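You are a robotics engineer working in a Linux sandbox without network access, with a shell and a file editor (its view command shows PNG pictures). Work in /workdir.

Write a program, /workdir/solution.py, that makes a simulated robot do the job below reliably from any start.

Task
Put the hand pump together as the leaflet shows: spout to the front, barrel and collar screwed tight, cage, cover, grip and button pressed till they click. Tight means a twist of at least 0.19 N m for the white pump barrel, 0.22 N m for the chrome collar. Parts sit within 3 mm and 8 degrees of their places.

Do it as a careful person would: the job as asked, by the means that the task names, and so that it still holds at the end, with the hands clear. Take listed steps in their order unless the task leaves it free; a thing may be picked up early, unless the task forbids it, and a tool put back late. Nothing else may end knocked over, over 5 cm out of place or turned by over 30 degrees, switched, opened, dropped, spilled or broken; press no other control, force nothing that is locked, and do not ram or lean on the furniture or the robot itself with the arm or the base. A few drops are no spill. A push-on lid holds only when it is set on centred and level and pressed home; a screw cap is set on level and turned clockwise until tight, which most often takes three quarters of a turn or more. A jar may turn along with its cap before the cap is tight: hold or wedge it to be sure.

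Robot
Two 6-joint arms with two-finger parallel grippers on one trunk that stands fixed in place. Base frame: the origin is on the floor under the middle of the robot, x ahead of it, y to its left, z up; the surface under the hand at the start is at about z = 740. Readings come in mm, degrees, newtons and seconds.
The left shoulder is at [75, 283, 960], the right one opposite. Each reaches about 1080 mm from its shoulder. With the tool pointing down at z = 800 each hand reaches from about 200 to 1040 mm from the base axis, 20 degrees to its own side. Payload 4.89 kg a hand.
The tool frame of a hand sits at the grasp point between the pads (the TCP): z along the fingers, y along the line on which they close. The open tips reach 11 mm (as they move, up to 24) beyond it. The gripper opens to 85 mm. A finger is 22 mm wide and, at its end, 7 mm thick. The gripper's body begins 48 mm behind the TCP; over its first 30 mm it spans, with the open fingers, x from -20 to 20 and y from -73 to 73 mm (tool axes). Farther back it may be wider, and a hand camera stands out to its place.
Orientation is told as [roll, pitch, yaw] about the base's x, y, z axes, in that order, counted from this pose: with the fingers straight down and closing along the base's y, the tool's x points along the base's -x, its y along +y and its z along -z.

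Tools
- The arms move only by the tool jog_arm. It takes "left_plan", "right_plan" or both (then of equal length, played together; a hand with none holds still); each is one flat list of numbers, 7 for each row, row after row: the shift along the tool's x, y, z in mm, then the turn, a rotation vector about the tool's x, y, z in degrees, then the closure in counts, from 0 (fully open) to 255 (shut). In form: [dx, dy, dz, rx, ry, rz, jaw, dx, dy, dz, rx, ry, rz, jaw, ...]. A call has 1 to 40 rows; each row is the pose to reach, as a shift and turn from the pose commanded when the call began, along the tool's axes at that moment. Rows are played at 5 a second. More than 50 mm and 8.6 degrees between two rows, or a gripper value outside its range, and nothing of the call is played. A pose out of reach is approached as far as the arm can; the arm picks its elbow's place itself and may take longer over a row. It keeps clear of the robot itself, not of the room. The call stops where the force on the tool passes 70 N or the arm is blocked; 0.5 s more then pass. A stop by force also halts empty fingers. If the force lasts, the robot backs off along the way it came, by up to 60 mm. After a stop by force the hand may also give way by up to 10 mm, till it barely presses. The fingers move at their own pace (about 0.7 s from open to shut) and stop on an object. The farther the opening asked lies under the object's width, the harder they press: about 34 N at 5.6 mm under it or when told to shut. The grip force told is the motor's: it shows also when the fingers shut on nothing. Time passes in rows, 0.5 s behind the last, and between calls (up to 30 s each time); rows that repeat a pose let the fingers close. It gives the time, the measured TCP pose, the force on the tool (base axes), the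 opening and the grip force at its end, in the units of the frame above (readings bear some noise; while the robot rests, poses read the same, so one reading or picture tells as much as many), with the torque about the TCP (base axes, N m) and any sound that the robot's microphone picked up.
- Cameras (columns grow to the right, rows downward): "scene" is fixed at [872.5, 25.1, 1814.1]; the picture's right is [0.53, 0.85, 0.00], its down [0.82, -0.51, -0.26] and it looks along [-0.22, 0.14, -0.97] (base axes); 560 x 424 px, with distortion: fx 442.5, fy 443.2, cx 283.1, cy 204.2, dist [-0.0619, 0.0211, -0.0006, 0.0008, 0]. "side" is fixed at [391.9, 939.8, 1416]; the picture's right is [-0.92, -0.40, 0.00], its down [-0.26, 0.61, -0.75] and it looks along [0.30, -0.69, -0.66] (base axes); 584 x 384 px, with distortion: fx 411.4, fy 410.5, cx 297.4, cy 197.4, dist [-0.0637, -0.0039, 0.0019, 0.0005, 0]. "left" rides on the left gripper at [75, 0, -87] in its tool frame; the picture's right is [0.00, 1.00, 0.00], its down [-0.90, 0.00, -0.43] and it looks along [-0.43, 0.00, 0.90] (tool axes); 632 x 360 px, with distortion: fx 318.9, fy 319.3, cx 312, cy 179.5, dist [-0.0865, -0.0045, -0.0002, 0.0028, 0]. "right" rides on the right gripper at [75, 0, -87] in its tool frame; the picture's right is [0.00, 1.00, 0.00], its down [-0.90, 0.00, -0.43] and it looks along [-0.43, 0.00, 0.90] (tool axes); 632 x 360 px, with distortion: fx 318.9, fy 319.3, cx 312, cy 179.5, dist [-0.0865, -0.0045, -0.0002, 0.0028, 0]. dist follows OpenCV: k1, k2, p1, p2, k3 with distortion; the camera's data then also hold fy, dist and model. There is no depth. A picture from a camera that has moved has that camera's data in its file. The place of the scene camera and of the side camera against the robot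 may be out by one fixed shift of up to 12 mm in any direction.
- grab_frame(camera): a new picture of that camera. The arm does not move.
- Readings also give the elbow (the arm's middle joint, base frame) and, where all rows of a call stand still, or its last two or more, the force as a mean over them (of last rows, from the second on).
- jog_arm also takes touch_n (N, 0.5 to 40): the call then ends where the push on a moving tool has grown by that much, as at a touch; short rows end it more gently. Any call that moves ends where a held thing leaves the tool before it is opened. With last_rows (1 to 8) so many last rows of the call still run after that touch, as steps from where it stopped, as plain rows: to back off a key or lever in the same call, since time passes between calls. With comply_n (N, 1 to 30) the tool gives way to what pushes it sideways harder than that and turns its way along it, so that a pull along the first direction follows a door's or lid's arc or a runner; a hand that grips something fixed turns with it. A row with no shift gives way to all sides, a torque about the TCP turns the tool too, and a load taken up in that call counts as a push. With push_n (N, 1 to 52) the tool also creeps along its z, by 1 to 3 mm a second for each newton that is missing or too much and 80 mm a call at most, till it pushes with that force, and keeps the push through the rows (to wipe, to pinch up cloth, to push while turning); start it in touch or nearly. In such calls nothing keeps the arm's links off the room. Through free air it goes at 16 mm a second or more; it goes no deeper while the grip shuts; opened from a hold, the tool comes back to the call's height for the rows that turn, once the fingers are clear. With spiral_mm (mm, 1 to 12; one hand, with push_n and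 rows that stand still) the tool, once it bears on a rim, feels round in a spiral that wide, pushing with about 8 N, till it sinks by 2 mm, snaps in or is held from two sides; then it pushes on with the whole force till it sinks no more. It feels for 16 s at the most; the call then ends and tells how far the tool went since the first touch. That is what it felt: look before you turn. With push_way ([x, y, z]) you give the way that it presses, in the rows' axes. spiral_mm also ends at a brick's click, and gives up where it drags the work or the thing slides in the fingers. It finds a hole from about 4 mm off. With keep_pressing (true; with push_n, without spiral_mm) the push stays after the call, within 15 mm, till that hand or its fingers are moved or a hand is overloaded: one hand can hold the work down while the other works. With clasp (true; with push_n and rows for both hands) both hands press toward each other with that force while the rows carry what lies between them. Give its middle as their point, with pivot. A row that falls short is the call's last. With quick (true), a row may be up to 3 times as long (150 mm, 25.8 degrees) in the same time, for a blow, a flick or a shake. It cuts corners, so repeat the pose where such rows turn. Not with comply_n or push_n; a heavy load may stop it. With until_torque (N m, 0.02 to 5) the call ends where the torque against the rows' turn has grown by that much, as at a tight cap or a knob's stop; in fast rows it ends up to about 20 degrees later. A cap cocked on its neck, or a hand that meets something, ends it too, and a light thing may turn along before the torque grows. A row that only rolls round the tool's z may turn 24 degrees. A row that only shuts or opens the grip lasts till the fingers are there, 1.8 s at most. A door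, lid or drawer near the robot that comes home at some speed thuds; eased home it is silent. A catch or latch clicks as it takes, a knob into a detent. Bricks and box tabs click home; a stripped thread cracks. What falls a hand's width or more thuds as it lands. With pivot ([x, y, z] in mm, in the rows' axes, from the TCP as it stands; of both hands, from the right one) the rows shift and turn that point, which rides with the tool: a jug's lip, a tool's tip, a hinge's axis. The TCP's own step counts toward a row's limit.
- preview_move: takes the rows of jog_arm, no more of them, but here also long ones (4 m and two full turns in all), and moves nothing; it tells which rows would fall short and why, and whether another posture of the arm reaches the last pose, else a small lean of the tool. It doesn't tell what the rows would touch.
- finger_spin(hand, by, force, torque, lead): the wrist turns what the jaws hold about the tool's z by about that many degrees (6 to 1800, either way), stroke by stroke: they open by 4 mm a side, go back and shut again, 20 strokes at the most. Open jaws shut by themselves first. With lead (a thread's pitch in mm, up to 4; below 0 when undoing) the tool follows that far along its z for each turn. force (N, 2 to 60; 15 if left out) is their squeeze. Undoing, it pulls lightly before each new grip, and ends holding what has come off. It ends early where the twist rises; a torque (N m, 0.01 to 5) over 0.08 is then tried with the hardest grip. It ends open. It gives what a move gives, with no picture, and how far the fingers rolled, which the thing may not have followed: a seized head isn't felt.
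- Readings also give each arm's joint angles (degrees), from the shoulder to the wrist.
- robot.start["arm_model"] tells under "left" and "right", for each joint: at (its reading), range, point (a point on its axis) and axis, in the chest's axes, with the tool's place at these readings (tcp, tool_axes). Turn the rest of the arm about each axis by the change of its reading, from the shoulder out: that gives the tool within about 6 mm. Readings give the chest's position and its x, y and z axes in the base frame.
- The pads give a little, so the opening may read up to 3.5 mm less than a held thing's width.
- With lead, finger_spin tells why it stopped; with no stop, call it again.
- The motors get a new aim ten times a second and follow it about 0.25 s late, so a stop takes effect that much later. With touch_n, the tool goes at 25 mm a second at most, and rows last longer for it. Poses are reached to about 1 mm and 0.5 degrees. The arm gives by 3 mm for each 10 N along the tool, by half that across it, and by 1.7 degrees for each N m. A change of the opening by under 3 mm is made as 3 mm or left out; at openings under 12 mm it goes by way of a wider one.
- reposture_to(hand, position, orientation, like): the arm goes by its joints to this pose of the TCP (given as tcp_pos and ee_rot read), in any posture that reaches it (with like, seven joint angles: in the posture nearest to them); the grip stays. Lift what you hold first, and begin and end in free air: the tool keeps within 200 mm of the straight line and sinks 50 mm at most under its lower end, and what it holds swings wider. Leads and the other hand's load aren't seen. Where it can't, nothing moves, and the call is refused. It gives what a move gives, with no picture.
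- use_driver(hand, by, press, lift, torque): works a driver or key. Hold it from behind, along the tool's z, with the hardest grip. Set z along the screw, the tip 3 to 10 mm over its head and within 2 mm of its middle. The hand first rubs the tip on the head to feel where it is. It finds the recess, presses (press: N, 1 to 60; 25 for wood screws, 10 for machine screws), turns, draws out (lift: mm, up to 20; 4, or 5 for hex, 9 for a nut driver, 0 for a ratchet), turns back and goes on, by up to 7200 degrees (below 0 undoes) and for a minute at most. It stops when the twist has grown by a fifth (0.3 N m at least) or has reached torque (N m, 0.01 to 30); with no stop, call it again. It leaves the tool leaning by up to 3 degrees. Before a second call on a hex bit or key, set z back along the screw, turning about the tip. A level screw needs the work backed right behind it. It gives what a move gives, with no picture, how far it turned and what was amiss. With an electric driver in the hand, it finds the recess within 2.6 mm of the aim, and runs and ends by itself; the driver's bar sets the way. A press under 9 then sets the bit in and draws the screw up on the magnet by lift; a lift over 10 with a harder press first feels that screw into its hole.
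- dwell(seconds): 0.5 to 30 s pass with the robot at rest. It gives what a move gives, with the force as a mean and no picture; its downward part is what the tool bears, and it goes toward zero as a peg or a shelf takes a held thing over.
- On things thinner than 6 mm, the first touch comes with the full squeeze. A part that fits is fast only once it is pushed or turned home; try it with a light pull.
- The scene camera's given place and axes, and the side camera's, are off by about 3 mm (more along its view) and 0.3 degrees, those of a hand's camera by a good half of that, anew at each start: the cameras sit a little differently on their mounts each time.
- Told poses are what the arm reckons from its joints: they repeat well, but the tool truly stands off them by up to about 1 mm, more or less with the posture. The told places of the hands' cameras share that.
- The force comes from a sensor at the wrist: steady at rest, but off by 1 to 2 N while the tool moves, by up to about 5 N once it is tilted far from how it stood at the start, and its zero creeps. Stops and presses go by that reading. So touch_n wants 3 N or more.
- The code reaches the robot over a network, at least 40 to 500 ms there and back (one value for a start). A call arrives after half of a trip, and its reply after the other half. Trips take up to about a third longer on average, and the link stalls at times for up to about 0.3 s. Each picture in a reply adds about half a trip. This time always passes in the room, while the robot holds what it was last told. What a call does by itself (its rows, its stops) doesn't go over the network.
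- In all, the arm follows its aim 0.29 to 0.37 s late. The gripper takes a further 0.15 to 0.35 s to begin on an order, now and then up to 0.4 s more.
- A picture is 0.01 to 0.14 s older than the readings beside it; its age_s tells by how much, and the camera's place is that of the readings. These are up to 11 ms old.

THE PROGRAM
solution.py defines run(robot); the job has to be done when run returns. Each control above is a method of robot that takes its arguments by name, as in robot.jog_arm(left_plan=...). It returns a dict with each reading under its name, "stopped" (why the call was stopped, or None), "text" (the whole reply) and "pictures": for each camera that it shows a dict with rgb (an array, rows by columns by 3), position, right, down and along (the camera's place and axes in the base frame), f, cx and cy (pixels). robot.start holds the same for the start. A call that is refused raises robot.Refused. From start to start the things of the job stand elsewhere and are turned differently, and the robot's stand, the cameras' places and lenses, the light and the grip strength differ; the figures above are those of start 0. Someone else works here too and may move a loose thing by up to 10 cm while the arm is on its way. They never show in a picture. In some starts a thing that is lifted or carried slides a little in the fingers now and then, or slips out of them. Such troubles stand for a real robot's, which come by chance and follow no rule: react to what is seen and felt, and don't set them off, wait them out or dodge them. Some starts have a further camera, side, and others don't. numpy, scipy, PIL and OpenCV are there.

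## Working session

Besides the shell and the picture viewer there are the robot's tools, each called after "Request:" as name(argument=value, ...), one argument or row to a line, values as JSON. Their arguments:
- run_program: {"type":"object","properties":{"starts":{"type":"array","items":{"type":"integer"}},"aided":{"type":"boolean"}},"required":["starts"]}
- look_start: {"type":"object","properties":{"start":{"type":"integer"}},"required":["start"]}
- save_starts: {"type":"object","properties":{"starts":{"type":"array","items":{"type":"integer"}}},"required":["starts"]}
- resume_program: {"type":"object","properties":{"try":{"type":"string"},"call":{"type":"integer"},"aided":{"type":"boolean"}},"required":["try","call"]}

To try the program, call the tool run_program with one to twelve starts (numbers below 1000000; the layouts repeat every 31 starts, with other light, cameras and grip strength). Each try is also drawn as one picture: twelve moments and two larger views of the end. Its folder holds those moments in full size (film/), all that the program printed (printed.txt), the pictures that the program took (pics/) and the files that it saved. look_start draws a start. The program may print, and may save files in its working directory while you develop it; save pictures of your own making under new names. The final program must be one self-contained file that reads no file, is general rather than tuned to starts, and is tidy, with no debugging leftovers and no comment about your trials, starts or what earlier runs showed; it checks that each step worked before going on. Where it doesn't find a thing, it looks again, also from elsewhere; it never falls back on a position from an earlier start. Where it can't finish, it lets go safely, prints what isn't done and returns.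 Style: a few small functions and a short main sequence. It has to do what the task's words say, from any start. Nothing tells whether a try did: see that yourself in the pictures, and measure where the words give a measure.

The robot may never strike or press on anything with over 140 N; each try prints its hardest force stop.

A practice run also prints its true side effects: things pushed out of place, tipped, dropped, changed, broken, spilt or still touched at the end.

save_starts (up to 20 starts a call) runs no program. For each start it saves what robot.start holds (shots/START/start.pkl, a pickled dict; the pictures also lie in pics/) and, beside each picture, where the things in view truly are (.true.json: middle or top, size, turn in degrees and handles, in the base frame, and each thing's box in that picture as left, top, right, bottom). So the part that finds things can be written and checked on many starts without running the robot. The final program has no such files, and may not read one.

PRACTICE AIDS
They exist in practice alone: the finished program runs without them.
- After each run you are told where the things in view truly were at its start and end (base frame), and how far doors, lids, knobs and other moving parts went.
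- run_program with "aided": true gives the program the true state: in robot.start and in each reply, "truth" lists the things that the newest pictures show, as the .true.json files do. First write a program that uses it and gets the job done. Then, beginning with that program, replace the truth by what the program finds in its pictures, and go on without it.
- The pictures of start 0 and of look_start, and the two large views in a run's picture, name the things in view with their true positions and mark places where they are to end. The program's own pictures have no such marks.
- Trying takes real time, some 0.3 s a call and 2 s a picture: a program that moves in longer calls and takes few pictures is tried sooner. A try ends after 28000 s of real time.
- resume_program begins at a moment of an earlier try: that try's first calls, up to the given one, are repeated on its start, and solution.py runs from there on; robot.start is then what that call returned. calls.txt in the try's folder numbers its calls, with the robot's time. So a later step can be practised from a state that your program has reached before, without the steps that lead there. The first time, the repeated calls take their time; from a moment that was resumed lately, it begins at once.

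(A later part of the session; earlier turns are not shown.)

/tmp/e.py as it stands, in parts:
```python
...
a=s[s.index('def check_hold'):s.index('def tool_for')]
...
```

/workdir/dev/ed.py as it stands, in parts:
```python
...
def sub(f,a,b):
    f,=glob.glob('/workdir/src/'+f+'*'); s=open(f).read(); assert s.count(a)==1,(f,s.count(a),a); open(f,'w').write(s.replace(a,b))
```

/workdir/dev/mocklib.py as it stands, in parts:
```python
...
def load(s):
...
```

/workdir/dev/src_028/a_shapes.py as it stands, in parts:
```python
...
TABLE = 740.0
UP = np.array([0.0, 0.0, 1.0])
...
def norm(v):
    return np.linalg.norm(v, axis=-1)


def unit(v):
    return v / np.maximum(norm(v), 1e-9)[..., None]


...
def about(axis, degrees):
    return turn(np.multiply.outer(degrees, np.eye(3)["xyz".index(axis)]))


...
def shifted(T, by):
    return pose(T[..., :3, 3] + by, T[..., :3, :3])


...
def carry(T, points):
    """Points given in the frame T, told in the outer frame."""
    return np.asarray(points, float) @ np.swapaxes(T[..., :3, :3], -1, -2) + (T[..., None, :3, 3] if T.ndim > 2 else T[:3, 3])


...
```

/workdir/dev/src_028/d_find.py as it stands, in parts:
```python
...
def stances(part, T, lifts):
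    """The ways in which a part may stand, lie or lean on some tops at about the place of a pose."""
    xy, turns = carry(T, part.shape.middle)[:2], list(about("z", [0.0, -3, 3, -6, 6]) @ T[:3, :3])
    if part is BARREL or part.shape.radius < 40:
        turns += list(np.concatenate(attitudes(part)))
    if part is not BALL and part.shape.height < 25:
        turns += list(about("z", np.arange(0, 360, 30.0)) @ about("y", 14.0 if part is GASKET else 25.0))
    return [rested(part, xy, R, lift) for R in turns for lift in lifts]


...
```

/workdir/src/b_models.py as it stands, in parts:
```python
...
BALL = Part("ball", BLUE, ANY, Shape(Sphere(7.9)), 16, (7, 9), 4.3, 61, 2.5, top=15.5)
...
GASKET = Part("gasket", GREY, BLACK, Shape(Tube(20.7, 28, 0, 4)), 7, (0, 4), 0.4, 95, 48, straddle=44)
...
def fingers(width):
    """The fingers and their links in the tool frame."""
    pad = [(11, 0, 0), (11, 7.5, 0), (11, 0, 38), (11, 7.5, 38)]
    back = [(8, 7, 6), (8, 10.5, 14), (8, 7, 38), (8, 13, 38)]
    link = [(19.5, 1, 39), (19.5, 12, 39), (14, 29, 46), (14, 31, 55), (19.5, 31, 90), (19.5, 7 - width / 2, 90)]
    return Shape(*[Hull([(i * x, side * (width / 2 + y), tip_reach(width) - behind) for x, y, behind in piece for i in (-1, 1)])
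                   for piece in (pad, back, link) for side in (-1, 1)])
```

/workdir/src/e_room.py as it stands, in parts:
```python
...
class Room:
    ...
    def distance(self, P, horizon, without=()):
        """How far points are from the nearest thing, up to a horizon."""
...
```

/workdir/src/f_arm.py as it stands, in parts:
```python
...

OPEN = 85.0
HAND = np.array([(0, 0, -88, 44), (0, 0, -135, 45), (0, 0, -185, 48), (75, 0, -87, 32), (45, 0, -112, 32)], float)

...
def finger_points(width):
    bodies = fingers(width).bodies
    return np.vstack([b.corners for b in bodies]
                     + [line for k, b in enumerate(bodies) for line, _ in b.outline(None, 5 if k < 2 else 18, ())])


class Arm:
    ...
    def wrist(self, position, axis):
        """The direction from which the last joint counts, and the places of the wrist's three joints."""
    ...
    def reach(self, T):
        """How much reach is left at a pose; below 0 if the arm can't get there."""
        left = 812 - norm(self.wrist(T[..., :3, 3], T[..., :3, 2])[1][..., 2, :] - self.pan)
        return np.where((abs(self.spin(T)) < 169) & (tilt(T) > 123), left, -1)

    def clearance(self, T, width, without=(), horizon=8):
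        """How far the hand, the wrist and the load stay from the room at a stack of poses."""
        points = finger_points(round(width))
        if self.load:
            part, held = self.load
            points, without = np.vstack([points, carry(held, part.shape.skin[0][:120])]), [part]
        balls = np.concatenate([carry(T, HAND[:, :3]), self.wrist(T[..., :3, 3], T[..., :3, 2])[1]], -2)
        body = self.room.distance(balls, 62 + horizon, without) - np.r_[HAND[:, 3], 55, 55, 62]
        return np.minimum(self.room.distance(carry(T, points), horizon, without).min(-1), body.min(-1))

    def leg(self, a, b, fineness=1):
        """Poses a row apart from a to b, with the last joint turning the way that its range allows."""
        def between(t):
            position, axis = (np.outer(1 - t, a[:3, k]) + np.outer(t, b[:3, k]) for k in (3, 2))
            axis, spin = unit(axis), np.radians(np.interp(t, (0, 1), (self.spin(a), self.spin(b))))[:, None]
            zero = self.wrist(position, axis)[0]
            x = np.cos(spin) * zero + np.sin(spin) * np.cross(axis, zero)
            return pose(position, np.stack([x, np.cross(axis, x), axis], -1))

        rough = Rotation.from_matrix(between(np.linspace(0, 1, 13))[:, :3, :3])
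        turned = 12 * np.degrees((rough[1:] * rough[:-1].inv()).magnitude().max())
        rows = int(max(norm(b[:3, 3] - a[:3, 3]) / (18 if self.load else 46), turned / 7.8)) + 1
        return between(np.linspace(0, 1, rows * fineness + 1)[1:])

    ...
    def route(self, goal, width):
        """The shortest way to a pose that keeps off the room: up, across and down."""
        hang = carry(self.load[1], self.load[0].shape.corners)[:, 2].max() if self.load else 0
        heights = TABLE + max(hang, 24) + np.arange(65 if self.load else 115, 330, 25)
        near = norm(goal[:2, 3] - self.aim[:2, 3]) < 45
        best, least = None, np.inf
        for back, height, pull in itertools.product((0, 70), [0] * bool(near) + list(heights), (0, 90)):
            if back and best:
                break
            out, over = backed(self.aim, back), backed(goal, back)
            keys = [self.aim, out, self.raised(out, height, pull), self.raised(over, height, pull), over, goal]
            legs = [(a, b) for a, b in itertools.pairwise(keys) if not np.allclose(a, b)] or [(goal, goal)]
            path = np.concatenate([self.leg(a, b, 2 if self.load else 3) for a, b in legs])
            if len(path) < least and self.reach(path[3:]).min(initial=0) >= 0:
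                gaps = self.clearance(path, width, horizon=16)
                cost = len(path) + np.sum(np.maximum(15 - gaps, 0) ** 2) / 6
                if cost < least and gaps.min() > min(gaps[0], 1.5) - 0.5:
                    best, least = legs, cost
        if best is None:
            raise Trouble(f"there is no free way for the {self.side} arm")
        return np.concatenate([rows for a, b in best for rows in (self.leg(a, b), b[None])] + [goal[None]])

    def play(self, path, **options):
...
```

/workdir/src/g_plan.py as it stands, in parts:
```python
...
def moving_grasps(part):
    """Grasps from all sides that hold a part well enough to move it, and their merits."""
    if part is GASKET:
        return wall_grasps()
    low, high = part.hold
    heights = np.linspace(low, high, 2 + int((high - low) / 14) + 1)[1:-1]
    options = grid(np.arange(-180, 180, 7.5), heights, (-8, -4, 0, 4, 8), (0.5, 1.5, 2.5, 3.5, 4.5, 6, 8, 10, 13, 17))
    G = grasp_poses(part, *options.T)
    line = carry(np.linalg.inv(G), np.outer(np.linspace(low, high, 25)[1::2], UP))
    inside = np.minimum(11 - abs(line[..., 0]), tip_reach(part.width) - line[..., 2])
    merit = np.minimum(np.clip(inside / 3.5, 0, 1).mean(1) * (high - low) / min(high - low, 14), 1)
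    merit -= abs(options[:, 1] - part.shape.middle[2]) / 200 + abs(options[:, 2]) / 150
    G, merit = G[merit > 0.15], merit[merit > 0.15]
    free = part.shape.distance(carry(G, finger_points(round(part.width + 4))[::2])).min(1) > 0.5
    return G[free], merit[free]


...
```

```bash
cd /workdir; cat dev/debug.py dev/build.py dev/brief.sh dev/ed.py dev/mock.py dev/mocklib.py dev/lib.py dev/par.sh; ls runs | tail -30; df -h /workdir | tail -1
```

```text
import pickle, time, traceback, base64, zlib
np.set_printoptions(precision=1, suppress=True, linewidth=200)
_NAMES = {'blue valve ball':'ball','black gasket':'gasket','chrome spout':'spout','green outlet valve':'valve','orange plunger':'plunger','grey guide bush':'bush','red rod seal':'seal','yellow ball cage':'cage','white pump barrel':'barrel','chrome valve cover':'cover','chrome collar':'collar','black ribbed grip':'grip','grey grip button':'button'}
_S = dict(n=0, t=0.0, truth={}, views=[], snaps={}, last='')
_log = open('log.txt', 'w')
def _say(*a):
    print(f"[{_S['n']} {_S['t']:.0f}s]", *a, file=_log, flush=True)
class _Spy:
    def __init__(s, robot):
        s.robot, s.start, s.Refused = robot, robot.start, robot.Refused
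        s.note(robot.start)
    def note(s, r):
        _S['t'] = r.get('t', _S['t'])
        for t in r.get('truth') or []:
            _S['truth'][_NAMES.get(t['name'], t['name'])] = t
    def __getattr__(s, name):
        def call(**kw):
            _S['n'] += 1; _S['last'] = name
            try: r = getattr(s.robot, name)(**kw)
            except s.Refused as e:
                _say('REFUSED', name, e, kw); raise
            s.note(r)
            if name == 'grab_frame':
                _S['pic'] = dict(r['pictures'][kw['camera']]); _S['pic']['rgb'] = cv2.imencode('.png', _S['pic']['rgb'])[1]
            else:
                side = kw.get('hand') or ('left' if 'left_plan' in kw else 'right')
                opts = {k: v for k, v in kw.items() if 'plan' not in k and k != 'hand'}
                extra = [l for l in r['text'].split('\n') if any(w in l for w in ('heard', 'reach', 'spiral', 'sank', 'felt', 'rolled'))]
                _say('     .', name[:3], side[0], len(kw.get(side + '_plan', [])) // 7, opts or '', np.array(r[side + '_tcp_pos']), np.array(r[side + '_ee_rot']), 'F', np.array(r[side + '_contact_force']), 'w', r[side + '_grip_width'], r[side + '_grasp_force'], (r['stopped'] or '')[:110], *extra)
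            return r
        return call
def _err(part, T):
    t = _S['truth'].get(part.name)
    c = carry(T, part.shape.middle)
    return f"{part.name} at {c} tilt {tilt(T):.1f}" + (f" err {c - t['centre']} true tilt {t['tilt']}" if t else '')
def _state(arms):
    room = arms[0].room
    return dict(board=room.board, base=room.base, leaflet=room.leaflet, table=room.table, tops=room.tops,
                fixtures=[([b.corners if isinstance(b, Hull) else (b.inner, b.outer, b.low, b.high) for b in sh.bodies], U) for sh, U in room.fixtures],
                parts={p.name: U for p, U in room.parts.items()}, fitted=[p.name for p in room.fitted],
                arms=[dict(mount=a.camera.mount, tint=a.camera.tint, aim=a.aim, opening=a.opening, load=a.load and (a.load[0].name, a.load[1])) for a in arms])
def _restore(arms, d):
    room = arms[0].room; P = {p.name: p for p in PARTS}
    room.board = d.get('board')
    room.base, room.leaflet, room.table, room.tops = d['base'], d['leaflet'], d['table'], d['tops']
    room.fixtures = [(Shape(*[Tube(*b) if isinstance(b, tuple) else Hull(b) for b in bs]), U) for bs, U in d['fixtures']]
    room.parts = {P[k]: U for k, U in d['parts'].items()}; room.fitted = [P[k] for k in d['fitted']]
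    for a, e in zip(arms, d['arms']):
        a.camera.mount, a.camera.tint, a.aim, a.opening = e['mount'], e['tint'], e['aim'], e['opening']
        a.load = e['load'] and (P[e['load'][0]], e['load'][1])
def _wrap(name, before=None, after=None):
    if name not in globals(): return
    f = globals()[name]
    def g(*a, **k):
        if before: before(*a, **k)
        try: r = f(*a, **k)
        except (Trouble, Lost) as e:
            if not hasattr(e, 'told'):
                e.told = True; _say('!! TROUBLE', e, [x.name for x in traceback.extract_tb(e.__traceback__) if x.name != 'g'])
            raise
        if after: after(r, *a, **k)
        return r
    globals()[name] = g
def _look(self, _f=Arm.look):
    v = _f(self)
    _S['views'].append(dict(n=_S['n'], pic=_S['pic'], side=self.side, tool=self.tool, width=self.width, mount=self.camera.mount, tint=self.camera.tint, truth=dict(_S['truth']),
                            parts={p.name: U for p, U in self.room.parts.items()}, load=self.load and (self.load[0].name, self.load[1]), by=[x.name for x in traceback.extract_stack() if x.name != 'g'][-2]))
    return v
Arm.look = _look
def _snap(arms, part):
    _S['snaps'][_S['n']] = _state(arms); _say('==== INSTALL', part.name, 'last', _S['last']); _dump()
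def _dump():
    pickle.dump(dict(views=_S['views'], snaps=_S['snaps']), open('rec.pkl', 'wb'))
_wrap('install', _snap)
_wrap('survey', None, lambda r, arms, *a: _say('survey found', len(arms[0].room.parts)))
_wrap('get_bearings', None, lambda r, arms, *a: (_say('bearings', *['\n      ' + _err(p, T) for p, T in arms[0].room.parts.items()]), _S['snaps'].update({_S['n']: _state(arms)})))
_wrap('sight_in', None, lambda r, arm, *a: _say('axis', arm.side, r[:3, 3].round(2).tolist(), 'yaw %.2f' % departure(r, np.eye(4))[5], 'mount', departure(arm.camera.mount, CAMERA).round(2).tolist()))
_wrap('locate', None, lambda r, arms, part, *a: _say('located', _err(part, arms[0].room.parts[part])))
_wrap('examine', None, lambda r, part, *a: _say('  examine %.2f' % r[0], _err(part, r[1])))
_wrap('sight_spout', None, lambda r, arms: _say('spout yaw %.1f' % r, 'seat', carry(arms[0].room.parts[SPOUT], [SPOUT_SEAT, 0, 0]), _S['truth'].get('spout', {}).get('yaw')))
_wrap('make_room'); _wrap('fetch'); _wrap('move')
def _review(self, views, _f=Room.review):
    old = dict(self.parts); _f(self, views)
    for p, T in self.parts.items():
        if T is not old.get(p): _say('REVIEW moved', _err(p, T))
Room.review = _review
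_wrap('pick', lambda arm, part, grasp, *a: _say('pick', arm.side, part.name, 'lean %.0f tool tilt %.0f' % (180 - tilt(grasp), 180 - tilt(arm.room.parts[part] @ grasp)), grasp[:3, 3]))
_wrap('check_hold', lambda arm, *a: _S.update(held=arm.load[1]), lambda r, arm, *a: _say('  hold', _err(arm.load[0], arm.tool @ arm.load[1]), 'changed', departure(arm.load[1], _S['held'])))
_wrap('set_down', lambda arm, place: _say('set_down', arm.side, place[:3, 3], 'tilt %.0f' % tilt(place)))
_wrap('seat', lambda arm, part: _say('seat', part.name), lambda r, arm, part: _say('seated', part.name, arm.load and departure(arm.tool @ arm.load[1], arm.room.home(part))[:3]))
_wrap('tighten', lambda arm, part: _say('tighten', part.name))
_wrap('push_home', None, lambda r, arm, part: _say('PUSHED', part.name, '%.1f' % arm.room.standoff(part), 'clicked', arm.clicked))
_wrap('recover', lambda arm: _say('recover', arm.side))
RESUME = None
ONLY = None
_run = run
def run(robot):
    robot = _Spy(robot)
    try:
        if RESUME:
            n, d = pickle.loads(zlib.decompress(base64.b64decode(RESUME))); _S['n'] = n
            globals()['get_bearings'] = lambda arms: _restore(arms, d)
            if d['fitted']: globals()['make_room'] = lambda arms: None
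            globals()['install'] = (lambda f: lambda arms, part: None if part in arms[0].room.fitted else f(arms, part))(install)
        if ONLY:
            def stop(arms, part, f=install):
                if PARTS.index(part) > [p.name for p in PARTS].index(ONLY): raise SystemExit
                f(arms, part)
            globals()['install'] = stop
        _run(robot)
    except SystemExit:
        pass
    except BaseException:
        _say(traceback.format_exc()); raise
    finally:
        _say('END cpu', round(time.process_time())); _dump()
import sys,glob,pickle,base64,zlib
s=''.join(open(f).read() for f in sorted(glob.glob('/workdir/src/*.py')))
for extra in sys.argv[1:]:
    if '@' in extra:   # try@call : resume state
        t,n=extra.split('@'); d=pickle.load(open(f'/workdir/runs/{t}/rec.pkl','rb'))['snaps'][int(n)]
        s+='\nRESUME=%r\n'%base64.b64encode(zlib.compress(pickle.dumps((int(n),d)))).decode()
    else: s+='\n\n'+(open(f'/workdir/dev/{extra}.py').read() if '=' not in extra else extra+'\n')
open('/workdir/solution.py','w').write(s); compile(s,'solution.py','exec'); print(len(s.split('\n')),'lines')
#!/bin/sh
# brief.sh RUNPREFIX : key lines
for d in runs/$1*; do echo "== $d"; grep -E 'TROUBLE|REVIEW|REFUSED|Traceback|Error|survey found|spout yaw|END' $d/log.txt | cut -c1-170; echo "   pushed:" $(grep PUSHED $d/log.txt | awk '{printf "%s:%s%s ", $4,$5,($7=="True"?"c":"")}'); done
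import glob
def sub(f,a,b):
    f,=glob.glob('/workdir/src/'+f+'*'); s=open(f).read(); assert s.count(a)==1,(f,s.count(a),a); open(f,'w').write(s.replace(a,b))
exec(open('/workdir/dev/mocklib.py').read())
for s in (range(int(sys.argv[1]),31,2) if len(sys.argv)==2 else map(int,sys.argv[2:])):
    t0=time.time(); room,robot,arms=setup(s)
    out=[]; LOGS.clear(); make_room(arms); out+=["EARLY:"+",".join(LOGS)]*bool(LOGS)
    for p in PARTS:
        LOGS.clear(); T0=room.parts[p]
        try: install(arms,p)
        except Trouble as e:
            LOGS.append(f'!!{e} in {[f.name for f in traceback.extract_tb(e.__traceback__)][2:-2]} {T0[:3,3]} t{tilt(T0):.0f}'); room.parts[p]=room.home(p); room.fitted.append(p)
            for a in arms: a.load=None; a.aim=a.tool=robot.T[a.side]=a.rest.copy(); robot.hold[a.side]=0
        if len(LOGS)>1 or '!!' in LOGS[0]: out.append(p.name+':'+','.join(x for x in LOGS if x!="l0/0"))
    print(s,f'{robot.t:.0f}s cpu{time.time()-t0:.0f}',*out,flush=True)
import sys,glob,pickle,time,traceback; sys.path[:0]=['/workdir/dev']
exec(''.join(open(f).read() for f in sorted(glob.glob('/workdir/src/[a-y]_*.py'))))
np.set_printoptions(precision=1,suppress=True,linewidth=170)
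class Mock:
    class Refused(Exception): pass
    def __init__(s,start):
        s.start=start; s.t=0; s.T={}; s.w={'left':85.3,'right':85.3}; s.hold={'left':0,'right':0}
        for k in s.w: s.T[k]=pose(start[k+'_tcp_pos'],Rotation.from_euler('xyz',start[k+'_ee_rot'],degrees=True).as_matrix()@DOWN)
    def reply(s,stopped=None):
        r=dict(stopped=stopped,text='',t=s.t)
        for k in s.w:
            r[k+'_tcp_pos']=s.T[k][:3,3]; r[k+'_ee_rot']=Rotation.from_matrix(s.T[k][:3,:3]@DOWN).as_euler('xyz',degrees=True); r[k+'_grip_width']=max(s.w[k],s.hold[k]); r[k+'_contact_force']=[0,0,0]
        return r
    def jog_arm(s,left_plan=None,right_plan=None,**kw):
        k='left' if left_plan else 'right'; rows=np.reshape(left_plan or right_plan,(-1,7)); d=np.diff(np.vstack([np.zeros(7),rows]),axis=0)
        assert len(rows)<=40 and norm(d[:,:3]).max()<=50 and norm(d[:,3:6]).max()<=8.6,(rows,)
        P=s.T[k]@pose(rows[:,:3],turn(rows[:,3:6])); a=s.arms[k]
        if a.reach(P).min()<-3 or abs(a.spin(P)).max()>174: print('   UNREACH',k,a.reach(P).min(),abs(a.spin(P)).max())
        s.T[k]=P[-1]; s.w[k]=85.3-.335*rows[-1,6]; s.t+=.2*len(rows)+.8
        if s.w[k]>s.hold[k]: s.hold[k]=0
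        return s.reply()
    def finger_spin(s,hand,**kw):
        s.t+=80; s.w[hand]=s.hold[hand]+8; s.hold[hand]=0; return s.reply('rose to the torque')
def load(s):
    d=pickle.load(open(f'/workdir/dev/rooms/full{s}.pkl','rb')); room=Room()
    room.base,room.leaflet,room.table,room.tops=d['base'],d['leaflet'],d['table'],d['tops']
    room.fixtures=[(Shape(*[Tube(*b) if isinstance(b,tuple) else Hull(b) for b in bs]),U) for bs,U in d['fixtures']]
    for p in PARTS:
        t=d['truth'][p.name]; U=d['parts'][p.name]; tl=t['tilt']*(p is not BALL)
        az=np.degrees(np.arctan2(U[1,2],U[0,2]))
        R=about('z',np.degrees(np.arctan2(U[1,0],U[0,0]))) if tl<3 else about('z',az)@about('y',float(tl))
        room.parts[p]=rested2(room,p,pose(np.array(t['centre'])-R@p.shape.middle,R))
    return room
def rested2(room,p,T):
    low=T[2,3]-foot_drop(p.shape,T[:3,:3]); gap=(low-TABLE+4)%8-4
    if abs(gap)<1.6 or low<TABLE: T=shifted(T,-gap*UP)
    return T
def locate(arms,part):
    room=arms[0].room; look_at(arms,part,70); return []
Arm.look=lambda s:None
def vantage(arm,point,part,views=(),back=70,_v=vantage):
    class V: pass
    vs=[]
    if views: v=V(); v.frame=arm.tool@CAMERA; vs=[v]
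    return _v(arm,point,part,vs,back)
check_hold=lambda arm:None
_pick=pick; LOGS=[]
def pick(arm,part,grasp,there,views):
    T=arm.room.parts[part]; arm.travel(backed(T@grasp,HOVER),opening_for(part)); arm.robot.hold[arm.side]=0
    g=arm.grip
    def grip(o): arm.robot.hold[arm.side]=part.width-4*(part is SEAL); g(o)
    arm.grip=grip
    try: _pick(arm,part,grasp,there,[])
    finally: del arm.grip
    LOGS.append(f"{arm.side[0]}{180-tilt(T@grasp):.0f}/{180-tilt(grasp):.0f}")
_sd=set_down
def set_down(arm,place):
    part=arm.load[0]; _sd(arm,place); arm.room.parts[part]=place
def push_home(arm,part,_p=push_home):
    arm.clicked=True; _p(arm,part); arm.room.parts[part]=arm.room.home(part)
sight_spout=lambda arms:0
def setup(s):
    room=load(s); robot=Mock(pickle.load(open(f'/workdir/shots/{s}/start.pkl','rb')))
    left,right=arms=[Arm(robot,k,room) for k in ('left','right')]; left.other,right.other=right,left; robot.arms=dict(left=left,right=right)
    return room,robot,arms
import sys,glob,pickle,time; sys.path[:0]=['/workdir/dev']
exec(''.join(open(f).read() for f in sorted(glob.glob('/workdir/src/[a-y]_*.py'))))
from PIL import Image
from viz import sheet
from data import survey as load_survey
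np.set_printoptions(precision=2,suppress=True,linewidth=170)
def crop(view,rgb,target,half,px,items,hiding=()):
    uv=view.project(np.array([target],float))[0]; h=half/view.scale(np.array(target,float)); k=px/(2*h)
    M=np.array([[k,0,px/2-k*uv[0]],[0,k,px/2-k*uv[1]]]); im=cv2.warpAffine(rgb,M,(px,px),flags=cv2.INTER_CUBIC)
    for shape,T,col in items:
        P,_=shape.outline(into(T,view.frame[:3,3]),half/22)
        for u,v in view.project(carry(T,P))@M[:,:2].T+M[:,2]:
            if abs(u)<3000 and abs(v)<3000: cv2.circle(im,(int(u*16),int(v*16)),14,col,-1,cv2.LINE_AA,4)
    return im
def told_tool(c): return pose(c['position'],np.c_[c['right'],c['down'],c['along']])@np.linalg.inv(CAMERA)
def survey_views(s):
    V,T,st=load_survey(s); cams={'left':Camera(),'right':Camera()}
    views=[]
    for c in V:
        v=View(c,cams[c['side']],pose(c['p'],c['R']),c['w']); v.rgb=c['rgb']; v.side=c['side']; views.append(v)
    for side in cams: cams[side].balance([v for v in views if v.side==side])
    return views,T
def yaw_of(T): return np.degrees(np.arctan2(T[1,0],T[0,0]))
def room_views(s):
    views,T=survey_views(s); r=pickle.load(open(f'/workdir/dev/rooms/room{s}.pkl','rb'))
    for v in views: v.camera.mount=r['mounts'][v.side]; v.seen[v.cover(LEAFLET,r['leaf'],4)]=UNSEEN; v.seen[v.cover(BASE,r['base'],2)]=UNSEEN
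    allowed=np.all(abs(into(r['table'],level(AREA,TABLE))[...,:2])<r['half']+2,-1)
    for o,h in r['others']: allowed&=AREA[...,1]<o[1,3]-h[1]-3
    ground=lambda xy: TABLE+8*(BOARD.distance(into(r['board'],level(xy,TABLE+4)))<0)
    return views,T,allowed,ground,r
PART={p.name:p for p in PARTS}
def recorded(run):
    """views (dict by call number) and room of a logged run"""
    d=pickle.load(open(f'/workdir/runs/{run}/rec.pkl','rb')); room=Room(); cams={'left':Camera(),'right':Camera()}; views={}
    if d['snaps']:
        s=d['snaps'][min(d['snaps'])]
        room.base,room.leaflet,room.table,room.tops=s['base'],s['leaflet'],s['table'],s['tops']
        room.fixtures=[(Shape(*[Tube(*b) if isinstance(b,tuple) else Hull(b) for b in bs]),U) for bs,U in s['fixtures']]
        room.parts={PART[k]:U for k,U in s['parts'].items()}
        for c,e in zip(cams.values(),s['arms']): c.mount,c.tint=e['mount'],e['tint']
    class Lazy(dict):
        def __missing__(self,n):
            e=info[n]; pic=dict(e['pic']); pic['rgb']=cv2.imdecode(pic['rgb'],1)
            v=View(pic,cams[e['side']],e['tool'],e['width']); v.rgb=pic['rgb']; v.info=e
            at(n); self[n]=room.hide(v); return v
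    info={e['n']:e for e in d['views']}
    def at(n):
        room.parts={PART[k]:U for k,U in info[n]['parts'].items()}
        ks=[k for k in d['snaps'] if k<n]; room.fitted=[PART[k] for k in d['snaps'][max(ks)]['fitted']] if ks else []
    return Lazy(),info,room,at
#!/bin/bash
export OMP_NUM_THREADS=1 OPENBLAS_NUM_THREADS=1
python3 "$@" 0 > /tmp/o0 2>&1 & python3 "$@" 1 > /tmp/o1 2>&1; wait; cat /tmp/o0 /tmp/o1 > /tmp/o; grep -v '^#' /tmp/o | sort -n -u | cut -c1-330
026_start31
026_start39
026_start40
026_start44
026_start45
026_start48
026_start51
026_start54
026_start59
027_start0
028_start0
028_start1
028_start2
028_start3
028_start7
028_start8
029_start10
029_start11
029_start12
029_start13
029_start14
029_start15
029_start16
029_start17
029_start18
029_start19
029_start8
029_start9
030_start9
031_start9
/dev/vda        252G  3.9G   78G   5% /
```

```bash
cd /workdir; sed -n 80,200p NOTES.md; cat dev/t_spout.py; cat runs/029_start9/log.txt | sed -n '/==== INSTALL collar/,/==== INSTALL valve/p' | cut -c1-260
```

```text
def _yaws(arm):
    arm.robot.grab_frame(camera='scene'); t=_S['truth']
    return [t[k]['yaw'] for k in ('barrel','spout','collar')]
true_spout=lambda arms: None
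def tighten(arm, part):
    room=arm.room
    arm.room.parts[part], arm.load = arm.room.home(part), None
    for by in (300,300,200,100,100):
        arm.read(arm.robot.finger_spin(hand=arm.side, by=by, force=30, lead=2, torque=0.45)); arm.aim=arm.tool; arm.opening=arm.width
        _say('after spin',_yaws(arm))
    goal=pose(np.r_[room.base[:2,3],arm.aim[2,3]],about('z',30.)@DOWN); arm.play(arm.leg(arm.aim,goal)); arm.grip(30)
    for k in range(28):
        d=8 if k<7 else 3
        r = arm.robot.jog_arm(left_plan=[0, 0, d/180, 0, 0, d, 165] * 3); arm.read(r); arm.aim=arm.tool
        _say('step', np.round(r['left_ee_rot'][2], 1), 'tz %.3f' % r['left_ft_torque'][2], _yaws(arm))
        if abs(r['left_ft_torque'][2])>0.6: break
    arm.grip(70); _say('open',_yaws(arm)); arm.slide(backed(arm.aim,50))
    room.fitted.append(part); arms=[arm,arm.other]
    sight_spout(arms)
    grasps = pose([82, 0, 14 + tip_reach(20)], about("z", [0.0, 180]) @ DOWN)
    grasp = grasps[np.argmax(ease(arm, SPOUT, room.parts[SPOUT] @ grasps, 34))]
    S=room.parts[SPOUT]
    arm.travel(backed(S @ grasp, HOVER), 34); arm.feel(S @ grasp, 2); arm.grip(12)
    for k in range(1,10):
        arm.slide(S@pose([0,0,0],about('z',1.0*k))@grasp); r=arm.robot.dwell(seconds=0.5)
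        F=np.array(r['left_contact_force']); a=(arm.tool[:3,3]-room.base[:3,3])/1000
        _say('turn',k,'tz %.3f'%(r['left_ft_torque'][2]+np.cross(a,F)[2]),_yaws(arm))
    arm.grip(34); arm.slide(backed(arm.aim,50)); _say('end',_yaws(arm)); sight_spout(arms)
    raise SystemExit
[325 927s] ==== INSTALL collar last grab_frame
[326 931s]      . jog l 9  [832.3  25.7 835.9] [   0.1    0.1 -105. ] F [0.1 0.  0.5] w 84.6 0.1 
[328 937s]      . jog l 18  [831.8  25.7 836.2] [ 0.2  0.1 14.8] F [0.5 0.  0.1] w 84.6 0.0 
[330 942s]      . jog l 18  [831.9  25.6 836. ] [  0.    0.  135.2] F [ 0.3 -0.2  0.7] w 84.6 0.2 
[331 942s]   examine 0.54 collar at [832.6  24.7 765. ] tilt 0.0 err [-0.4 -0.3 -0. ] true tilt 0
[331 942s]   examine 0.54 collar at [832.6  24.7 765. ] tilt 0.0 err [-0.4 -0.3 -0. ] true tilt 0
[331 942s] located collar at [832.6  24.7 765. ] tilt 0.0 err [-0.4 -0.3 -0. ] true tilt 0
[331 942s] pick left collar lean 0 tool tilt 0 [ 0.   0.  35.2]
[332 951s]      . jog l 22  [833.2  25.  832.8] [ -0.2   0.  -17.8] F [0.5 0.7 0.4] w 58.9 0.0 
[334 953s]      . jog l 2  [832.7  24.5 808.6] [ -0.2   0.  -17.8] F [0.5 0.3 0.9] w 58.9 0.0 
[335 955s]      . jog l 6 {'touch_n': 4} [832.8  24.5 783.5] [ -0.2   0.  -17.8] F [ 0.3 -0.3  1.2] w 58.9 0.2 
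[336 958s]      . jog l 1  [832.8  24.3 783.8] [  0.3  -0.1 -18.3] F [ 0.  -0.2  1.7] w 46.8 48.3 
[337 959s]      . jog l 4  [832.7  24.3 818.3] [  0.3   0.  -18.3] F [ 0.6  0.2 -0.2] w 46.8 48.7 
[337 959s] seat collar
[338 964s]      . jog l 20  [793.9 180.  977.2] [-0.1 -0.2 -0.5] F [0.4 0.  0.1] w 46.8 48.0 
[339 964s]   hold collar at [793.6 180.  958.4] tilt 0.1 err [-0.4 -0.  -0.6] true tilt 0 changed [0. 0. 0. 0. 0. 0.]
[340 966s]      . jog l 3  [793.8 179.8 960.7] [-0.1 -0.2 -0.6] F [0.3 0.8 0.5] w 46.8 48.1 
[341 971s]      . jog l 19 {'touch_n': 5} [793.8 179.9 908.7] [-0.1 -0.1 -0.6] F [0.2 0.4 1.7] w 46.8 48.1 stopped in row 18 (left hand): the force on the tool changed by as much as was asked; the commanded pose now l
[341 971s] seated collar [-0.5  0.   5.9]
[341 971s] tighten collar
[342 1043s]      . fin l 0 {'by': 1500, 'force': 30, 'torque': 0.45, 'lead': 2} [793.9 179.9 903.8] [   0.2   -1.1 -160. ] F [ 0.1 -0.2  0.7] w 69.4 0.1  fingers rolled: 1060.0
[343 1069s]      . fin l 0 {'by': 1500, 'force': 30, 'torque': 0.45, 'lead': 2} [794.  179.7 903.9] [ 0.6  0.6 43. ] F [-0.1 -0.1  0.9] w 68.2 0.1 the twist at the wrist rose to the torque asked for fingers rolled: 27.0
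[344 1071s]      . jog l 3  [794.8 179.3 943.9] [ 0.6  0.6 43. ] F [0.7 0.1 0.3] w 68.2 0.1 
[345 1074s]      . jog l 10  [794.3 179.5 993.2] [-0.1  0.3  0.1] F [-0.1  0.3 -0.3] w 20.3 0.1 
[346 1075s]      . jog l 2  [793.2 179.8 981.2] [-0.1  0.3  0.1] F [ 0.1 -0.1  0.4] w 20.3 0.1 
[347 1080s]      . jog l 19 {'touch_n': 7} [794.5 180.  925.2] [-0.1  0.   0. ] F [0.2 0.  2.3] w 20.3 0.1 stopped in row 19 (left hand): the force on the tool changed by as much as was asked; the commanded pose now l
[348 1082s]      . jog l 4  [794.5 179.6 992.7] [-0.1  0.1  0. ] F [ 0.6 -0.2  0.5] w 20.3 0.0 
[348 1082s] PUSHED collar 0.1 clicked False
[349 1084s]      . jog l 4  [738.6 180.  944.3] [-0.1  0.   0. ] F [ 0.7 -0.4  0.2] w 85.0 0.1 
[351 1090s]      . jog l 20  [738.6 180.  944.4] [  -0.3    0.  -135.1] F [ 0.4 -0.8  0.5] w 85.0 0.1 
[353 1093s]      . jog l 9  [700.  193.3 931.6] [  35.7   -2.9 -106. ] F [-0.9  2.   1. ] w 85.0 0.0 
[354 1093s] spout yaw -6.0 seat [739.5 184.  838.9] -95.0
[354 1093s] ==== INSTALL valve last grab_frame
```

```bash
cd /workdir; grep -l 'slipped' runs/0*/log.txt; for f in $(grep -l 'slipped' runs/0*/log.txt); do echo == $f; grep -B5 -A12 -m1 'slipped' $f | cut -c1-200 | grep -v examine | head -14; done
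```

```text
runs/023_start1/log.txt
runs/023_start2/log.txt
runs/028_start2/log.txt
runs/029_start10/log.txt
runs/029_start11/log.txt
runs/029_start12/log.txt
runs/029_start18/log.txt
runs/029_start8/log.txt
== runs/023_start1/log.txt
[120 265s] !! TROUBLE the barrel does not go on ['seat']
[120 265s] recover left
[121 266s]      . jog l 3  [794.5 179.8 902.4] [ 0.1  3.1 -2.1] F [-0.9  1.  -5.5] w 40.0 47.6 stopped in row 3 (left hand): the force on the tool passed its limit at 70 N (the readings are from after
[121 266s] set_down left [768. 406. 740.] tilt 0
[122 269s]      . jog l 12  [787.2 236.2 938.1] [ 0.2  2.7 -2.1] F [-0.3 -0.7  0.2] w 31.6 0.0 stopped in row 4 (left hand): the held thing left the tool; the commanded pose is now the measured one
[122 269s] !! TROUBLE the barrel slipped out of the fingers ['set_down', 'travel', 'play']
[123 272s]      . jog l 12  [ 519.2  539.9 1059.8] [-0.1  0.  -0.1] F [ 0.3 -0.6  0.1] w 31.6 0.0 
[124 273s]      . jog r 3  [ 519.7 -539.3 1060.1] [-0.1 -0.1  0. ] F [ 0.2  0.  -0.9] w 24.4 0.0 
[124 273s] END cpu 25
== runs/023_start2/log.txt
[114 218s]      . jog l 6 {'touch_n': 4} [656.8 183.6 824. ] [  0.1   0.1 -15. ] F [0.4 0.5 0.6] w 50.8 0.1 
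[115 220s]      . jog l 1  [656.9 183.6 824.2] [  0.2   0.  -15. ] F [0.4 0.1 0.4] w 38.5 54.5 
[116 221s]      . jog l 3  [657.  183.4 859.6] [  0.1   0.  -15. ] F [ 0.1  0.3 -0.5] w 38.5 54.4 
[116 221s] seat barrel
[117 223s]      . jog l 11  [744.4 118.7 939.3] [ 0.   0.1 -5.6] F [-0.1  0.2 -0.4] w 31.5 0.0 stopped in row 6 (left hand): the held thing left the tool; the commanded pose is now the measured one he
[117 223s] !! TROUBLE the barrel slipped out of the fingers ['seat', 'travel', 'play']
[117 223s] recover left
[117 223s] recover right
[117 223s] ==== INSTALL barrel last jog_arm
[118 225s]      . jog l 4  [743.8 118.6 854.7] [  0.1  -0.1 -14.9] F [ 0.4 -0.2  0. ] w 85.0 0.0  heard: thud
[120 229s]      . jog l 14  [743.7 118.5 855. ] [-0.1  0.1 75.1] F [ 0.6 -0.2  0.1] w 85.0 0.2 
[122 232s]      . jog l 4  [743.9 118.5 935. ] [-0.1  0.1 75.1] F [ 0.2 -0.1 -0.2] w 85.0 0.0 
[124 235s]      . jog l 12  [714.8 130.9 931.9] [ -4.8 -10.9   0.3] F [ 1.  -0.6 -0.2] w 85.0 0.1 
[126 242s]      . jog l 13  [ 520.8  539.5 1060.3] [-0.1  0.1 -0.3] F [ 0.4 -0.3 -0.1] w 85.0 0.0 
== runs/028_start2/log.txt
[266 707s]      . jog l 19  [701.3 301.6 821.3] [0.1 0.  6. ] F [ 0.3 -0.2 -0.1] w 47.6 0.0 
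[268 709s]      . jog l 2  [701.6 301.6 796.4] [0.1 0.  6.1] F [ 0.5 -0.3  0. ] w 47.6 0.0 
[269 711s]      . jog l 6 {'touch_n': 4} [702.  301.4 771.9] [0.1 0.  6.1] F [ 0.8 -0.3  0.3] w 47.6 0.1 
[270 713s]      . jog l 1  [702.  301.4 772.1] [0.1 0.  6. ] F [ 0.8 -0.1  2.9] w 36.4 54.8 
[271 714s]      . jog l 4  [701.7 301.2 806.9] [ 0.1 -0.1  6. ] F [ 0.5 -0.1 -0.8] w 28.3 0.1 stopped in row 4 (left hand): the held thing left the tool; the commanded pose is now the measured one
[271 714s] !! TROUBLE the bush slipped out of the fingers ['pick', 'slide', 'play']
[271 714s] recover left
[271 714s] recover right
[271 714s] ==== INSTALL bush last jog_arm
[272 716s]      . jog l 3  [701.7 301.3 817.6] [ 0.1 -0.1  0. ] F [ 0.4 -0.1 -1. ] w 85.0 0.1 
[274 721s]      . jog l 18  [701.7 301.1 817.5] [  0.2  -0.2 120.1] F [ 0.5  0.1 -0.7] w 85.0 0.1 
[276 727s]      . jog l 21  [701.6 301.1 817.7] [ -0.1   0.2 -42.8] F [ 0.9  0.  -0.4] w 85.0 0.0 
[277 730s]      . jog l 12  [701.6 301.1 817.6] [   0.1    0.  -119.8] F [ 0.8 -0.6  0.1] w 85.0 0.1 
[278 730s] located bush at [710.8 307.7 747.8] tilt 0.0 err [-0.2  0.7 -0.2] true tilt 0
== runs/029_start10/log.txt
[259 825s]      . jog l 6 {'touch_n': 4} [713.8 233.7 836.7] [-0.1  0.1 -9.8] F [0.1 0.6 1.5] w 23.2 0.0 
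[260 828s]      . jog l 1  [713.7 233.7 836.8] [-0.1  0.1 -9.8] F [0.  0.6 1.6] w 12.0 33.6 
[261 830s]      . jog l 4  [713.4 233.9 871.1] [-0.1  0.1 -9.8] F [ 0.1 -0.4  0.4] w 12.0 33.2 
[261 830s] seat plunger
[262 833s]      . jog l 18  [726.6 169.9 985.2] [ 0.2  0.2 -6.1] F [-0.5  0.   1. ] w 4.5 0.2 stopped in row 11 (left hand): the held thing left the tool; the commanded pose is now the measured one he
[262 833s] !! TROUBLE the plunger slipped out of the fingers ['seat', 'travel', 'play']
[262 833s] recover left
[262 833s] recover right
[262 833s] ==== INSTALL plunger last jog_arm
[263 836s]      . jog l 6  [727.  169.5 859.2] [  0.1   0.1 -30.1] F [-0.2  0.1  1.8] w 84.8 0.0  heard: thud, thud
[265 843s]      . jog l 22  [726.8 169.7 858.9] [ 0.1 -0.1 90. ] F [-0.1  0.1  2. ] w 84.8 0.0 
[267 850s]      . jog l 23  [726.9 170.  904.5] [ -0.2  -0.2 -72.8] F [-0.1  0.   0.4] w 84.8 0.0 
[268 854s]      . jog l 12  [726.6 169.8 859.1] [   0.1   -0.2 -135. ] F [-0.2  0.2  1.1] w 84.8 0.1 
[270 858s]      . jog l 5  [726.3 170.  959. ] [   0.1   -0.2 -134.9] F [-0.6  0.3  0.8] w 84.8 0.0 
== runs/029_start11/log.txt
[317 874s]      . jog l 6 {'touch_n': 4} [733.1 536.5 771.7] [-0.1 -0.1 14.9] F [0.6 1.  0.7] w 48.0 0.1 
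[318 876s]      . jog l 1  [733.1 536.5 771.8] [-0.1 -0.1 14.9] F [0.7 0.6 0.9] w 36.8 39.2 
[319 878s]      . jog l 4  [733.1 536.3 807.1] [-0.1 -0.1 14.9] F [ 0.8  0.7 -0.2] w 36.8 39.4 
[319 878s] seat bush
[320 880s]      . jog l 30  [749.  433.8 871.3] [ 0.2  0.  10.7] F [0.3 1.5 0.4] w 26.5 0.0 stopped in row 10 (left hand): the held thing left the tool; the commanded pose is now the measured one hear
[320 880s] !! TROUBLE the bush slipped out of the fingers ['seat', 'travel', 'play']
[320 880s] recover left
[320 880s] recover right
[320 880s] ==== INSTALL bush last jog_arm
[321 882s]      . jog l 4  [749.2 433.8 818. ] [ 0.1  0.1 15. ] F [0.8 0.9 0.5] w 84.8 0.1 
[323 888s]      . jog l 18  [749.4 433.7 818.1] [   0.     0.1 -104.9] F [0.4 1.2 0. ] w 84.8 0.1 
[325 894s]      . jog l 21  [749.4 433.6 817.2] [ 0.1  0.1 57.5] F [0.7 1.2 0.5] w 84.8 0.0 
[326 897s]      . jog l 12  [749.2 434.  817.2] [ -0.2   0.  134.9] F [0.4 0.8 0.2] w 84.8 0.0 
[328 902s]      . jog l 5  [749.2 434.1 917.8] [ -0.2   0.  134.9] F [ 0.6  1.2 -0.1] w 84.8 0.2 
== runs/029_start12/log.txt
[446 1419s]      . jog l 6 {'touch_n': 4} [ 731.1 -174.2  781.1] [ -0.2   0.1 -38.9] F [ 0.6  0.7 -0.2] w 35.3 0.2 
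[447 1422s]      . jog l 1  [ 731.1 -174.2  781.3] [ -0.2   0.  -38.9] F [ 0.5  0.7 -0.4] w 23.6 37.3 
[448 1423s]      . jog l 4  [ 730.3 -174.4  815.4] [ -0.2   0.1 -38.9] F [ 0.3  1.  -1.3] w 23.6 37.3 
[448 1423s] seat cover
[449 1426s]      . jog l 23  [ 732.4 -123.1  855.5] [ -0.2   0.  -33. ] F [0.3 0.1 0.4] w 16.0 0.1 stopped in row 7 (left hand): the held thing left the tool; the commanded pose is now the measured on
[449 1426s] !! TROUBLE the cover slipped out of the fingers ['seat', 'travel', 'play']
[449 1426s] recover left
[449 1426s] recover right
[449 1426s] ==== INSTALL cover last jog_arm
[450 1427s]      . jog l 3  [ 732.  -122.8  820.6] [ -0.1   0.1 -29.9] F [-0.3  0.6  0.1] w 84.8 0.1 
[452 1433s]      . jog l 18  [ 731.9 -122.8  821.6] [ 0.   0.  90.2] F [-0.3  1.4 -0.6] w 84.8 0.1 
[454 1439s]      . jog l 21  [ 732.  -122.7  821.6] [ -0.1   0.1 -72.6] F [ 0.3  0.8 -0.1] w 84.8 0.0 
[455 1442s]      . jog l 12  [ 732.1 -122.7  821.8] [  -0.3    0.  -149.8] F [-0.2  1.2 -0.4] w 84.8 0.1 
[457 1447s]      . jog l 5  [ 732.1 -123.1  921.5] [   0.     0.2 -150.3] F [-0.4  0.7  0. ] w 84.8 0.0 
== runs/029_start18/log.txt
[215 637s]      . jog l 6 {'touch_n': 4} [ 839.3 -243.6  817.4] [  0.1 -37.6 -44.9] F [-0.7  1.5  2.3] w 23.1 0.0 
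[216 638s]      . jog l 1  [ 839.3 -243.6  817.5] [  0.1 -37.6 -44.9] F [-1.   2.   2.7] w 12.0 24.4 
[217 640s]      . jog l 4  [ 839.4 -243.8  852.5] [  0.1 -37.6 -44.9] F [-0.8  0.4  1.7] w 12.0 24.5 
[217 640s] set_down left [740. 420. 740.] tilt 0
[218 644s]      . jog l 40  [ 826.7 -169.1  976.7] [  1. -37. -42.] F [-0.3  0.1  1.5] w 4.0 0.0 stopped in row 13 (left hand): the held thing left the tool; the commanded pose is now the measured one
[218 644s] !! TROUBLE the plunger slipped out of the fingers ['set_down', 'travel', 'play']
[218 644s] recover left
[218 644s] recover right
[218 644s] ==== INSTALL plunger last jog_arm
[219 648s]      . jog l 14  [ 814.2 -160.5  853.1] [-23.9  -3.2  45.5] F [0.2 0.9 2.1] w 85.2 0.0 
[221 654s]      . jog l 22  [ 814.1 -160.2  852.9] [  23.8   -3.1 -120.8] F [-0.2  0.   2.1] w 85.2 0.1 
[222 656s]      . jog l 4  [ 814.1 -160.2  852.7] [  23.7    3.1 -134.3] F [-0.6  0.4  1.5] w 85.2 0.1 
[224 660s]      . jog l 14  [ 804.  -151.9  845.7] [  5.  -35.8 -46.6] F [-0.8  0.   2. ] w 85.2 0.1 
[225 660s] located plunger at [ 795.  -152.9  758.1] tilt 94.7 err [-0.   2.1  0.1] true tilt 95
== runs/029_start8/log.txt
[264 671s]      . jog l 6 {'touch_n': 4} [732.  523.7 763. ] [ 0.  -0.1 23.8] F [-1.3  0.4  1.1] w 36.3 0.1 
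[265 673s]      . jog l 1  [731.9 523.8 764.4] [ 0.   0.  23.8] F [-2.4  0.8  5.6] w 19.6 8.7 
[266 675s]      . jog l 4  [731.7 523.6 797.6] [ 0.  -0.1 23.8] F [-0.5  0.4  1.1] w 19.6 8.4 
[266 675s] seat seal
[267 678s]      . jog l 25  [737.4 385.  906.7] [ 0.3 -0.2 12.8] F [-1.6  1.2  0.8] w 17.0 0.1 stopped in row 14 (left hand): the held thing left the tool; the commanded pose is now the measured one h
[267 678s] !! TROUBLE the seal slipped out of the fingers ['seat', 'travel', 'play']
[267 678s] recover left
[267 678s] recover right
[267 678s] ==== INSTALL seal last jog_arm
[268 680s]      . jog l 5  [737.5 384.7 812.7] [ 0.1  0.  15.1] F [-1.   0.3 -0.1] w 84.7 0.0 
[270 687s]      . jog l 18  [737.4 385.3 812.2] [  -0.1    0.  -105. ] F [-1.2  0.1  0.4] w 84.7 0.0 
[272 694s]      . jog l 21  [737.4 385.1 812.4] [ 0.1 -0.1 57.5] F [-0.7  0.3  0. ] w 84.7 0.0 
[273 697s]      . jog l 12  [737.4 384.9 812.5] [  0.2  -0.1 134.9] F [-1.6 -0.5  0.8] w 84.7 0.0 
[275 701s]      . jog l 5  [736.8 385.2 912.3] [  0.2  -0.1 134.8] F [-1.1  0.1 -0.2] w 84.7 0.1 
```

```bash
cd /workdir; cp -r src dev/src_031; cat > /tmp/e1.py <<'EOF'
import sys; sys.path[:0]=['/workdir/dev']
from ed import sub
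# ---- collision model
sub('b_','''    link = [(19.5, 1, 39), (19.5, 12, 39), (14, 29, 46), (14, 31, 55), (19.5, 31, 90), (19.5, 7 - width / 2, 90)]
''','''    link = [(19.5, 1, 39), (19.5, 12, 39), (14, 29, 46), (14, 31, 55), (19.5, 31, 90), (19.5, 7 - width / 2, 90), (14, 68 - width / 2, 97)]
''')
sub('f_','''    def clearance(self, T, width, without=(), horizon=8):
        """How far the hand, the wrist and the load stay from the room at a stack of poses."""
''','''    def balls(self, T):
        """The middles and radii of balls round the hand's body, the wrist and the forearm."""
        joints = self.wrist(T[..., :3, 3], T[..., :3, 2])[1]
        back, far = unit(self.pan - joints[..., 2:, :]), norm(self.pan - joints[..., 2:, :])[..., None]
        cosine = np.clip((far ** 2 + FOREARM ** 2 - UPPER_ARM ** 2) / (2 * FOREARM * far), -1, 1)
        way = cosine * back + np.sqrt(1 - cosine ** 2) * unit(UP - back * back[..., 2:])
        forearm = joints[..., 2:, :] + np.arange(0, 211, 70)[:, None] * way
        return np.concatenate([carry(T, HAND[:, :3]), joints[..., :2, :], forearm], -2), np.r_[HAND[:, 3], 55, 55, [72] * 4]

    def clearance(self, T, width, without=(), horizon=8):
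        """How far the arm and its load stay from the room at a stack of poses."""
''')
sub('f_','''        balls = np.concatenate([carry(T, HAND[:, :3]), self.wrist(T[..., :3, 3], T[..., :3, 2])[1]], -2)
        body = self.room.distance(balls, 62 + horizon, without) - np.r_[HAND[:, 3], 55, 55, 62]
''','''        middles, radii = self.balls(T)
        body = self.room.distance(middles, radii.max() + horizon, without) - radii
''')
sub('f_','OPEN = 85.0\n','OPEN, UPPER_ARM, FOREARM = 85.0, 425.0, 392.2\n')
sub('f_','left = 812 - norm(','left = UPPER_ARM + FOREARM - 5 - norm(')
# ---- low carry
sub('f_','''        rows = int(max(norm(b[:3, 3] - a[:3, 3]) / (18 if self.load else 46), turned / 7.8)) + 1
''','''        stride = 46 if not self.load else 9 if self.load[0] is BALL else 18
        rows = int(max(norm(b[:3, 3] - a[:3, 3]) / stride, turned / 7.8)) + 1
''')
sub('f_','''        return np.concatenate([rows for a, b in best for rows in (self.leg(a, b), b[None])] + [goal[None]])
''','''        path = np.concatenate([rows for a, b in best for rows in (self.leg(a, b), b[None])] + [goal[None]])
        return self.lowered(path, width) if self.load else path

    def lowered(self, path, width):
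        """A way made to run as low as the room allows, so that the load can't fall far."""
        (part, held), keys = self.load, np.concatenate([self.aim[None], path])
        spare = carry(keys @ held, part.shape.corners)[..., 2].min(1) - TABLE - 45
        sinks = np.minimum.outer(spare.clip(0), np.arange(0, 200, 10))
        options = shifted(keys[:, None], -sinks[..., None] * UP)
        free = (self.clearance(options, width, horizon=20) > 19) & (self.reach(options) > 0)
        lowest = keys[:, 2, 3] - np.max(sinks * np.cumprod(free, 1), 1)
        lowest[[0, -1]] = keys[[0, -1], 2, 3]
        heights = np.max(lowest - 2 * norm(keys[:, None, :2, 3] - keys[:, :2, 3]), 1)
        keys = shifted(keys, np.outer(np.minimum(heights - keys[:, 2, 3], 0), UP))
        low = np.concatenate([self.leg(a, b) for a, b in itertools.pairwise(keys) if not np.allclose(a, b)] + [path[-2:]])
        gaps = [self.clearance(way, width, horizon=12).min() for way in (low, path)]
        return low if gaps[0] >= gaps[1] - 0.5 else path
''')
# ---- memory
sub('g_','''    free = part.shape.distance(carry(G, finger_points(round(part.width + 4))[::2])).min(1) > 0.5
    return G[free], merit[free]
''','''    points = finger_points(round(part.width + 4))[::2]
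    free = np.concatenate([part.shape.distance(carry(some, points)).min(1) for some in np.array_split(G, 40)]) > 0.5
    return G[free], merit[free]
''')
# ---- stances
sub('d_','''        turns += list(about("z", np.arange(0, 360, 30.0)) @ about("y", 14.0 if part is GASKET else 25.0))
''','''        for lean in (14.0, 30.0) if part is GASKET else (25.0,):
            turns += list(about("z", np.arange(0, 360, 30.0)) @ about("y", lean))
''')
EOF
python3 /tmp/e1.py; grep -n "gasket" runs/029_start14/log.txt | grep -v jog | cut -c1-170 | head -60
```

```text
36:      gasket at [867.6 -74.2 749.3] tilt 0.3 err [-0.4 -0.2 -0.7] true tilt 0 
159:[151 434s]   examine 0.75 gasket at [868.  -74.4 750. ] tilt 0.0 err [-0.  -0.4 -0. ] true tilt 0
160:[151 434s]   examine 0.76 gasket at [868.  -74.4 750. ] tilt 0.0 err [-0.  -0.4 -0. ] true tilt 0
161:[151 434s] located gasket at [868.  -74.4 750. ] tilt 0.0 err [-0.  -0.4 -0. ] true tilt 0
162:[151 434s] pick left gasket lean 20 tool tilt 20 [ 4.4 24.  27. ]
168:[157 447s] seat gasket
170:[159 453s]   hold gasket at [843.5 280.1 908.6] tilt 6.3 err [ 6.5 -0.9  1.6] true tilt 12 changed [0. 0. 0. 0. 0. 0.]
176:[164 461s] seated gasket [ 1.1  0.1 47.2]
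187:[174 475s] PUSHED gasket 45.9 clicked False
188:[174 475s] !! TROUBLE the gasket is not on its seat ['install']
200:[182 488s] PUSHED gasket inf clicked False
205:[189 506s]   examine -0.61 gasket at [841.7 276.  765.2] tilt 15.5 err [ 29.7 -72.    9.2] true tilt 149
213:[202 543s]   examine 0.17 gasket at [811.6 349.4 758.5] tilt 16.2 err [-0.4  1.4  2.5] true tilt 149
233:[236 627s]   examine 0.19 gasket at [811.2 348.9 758.8] tilt 16.9 err [-0.8  0.9  2.8] true tilt 149
266:[292 752s]   examine 0.19 gasket at [811.3 349.  758.3] tilt 17.2 err [-0.7  1.   2.3] true tilt 149
283:[320 801s] !! TROUBLE the gasket is nowhere to be seen ['locate']
```

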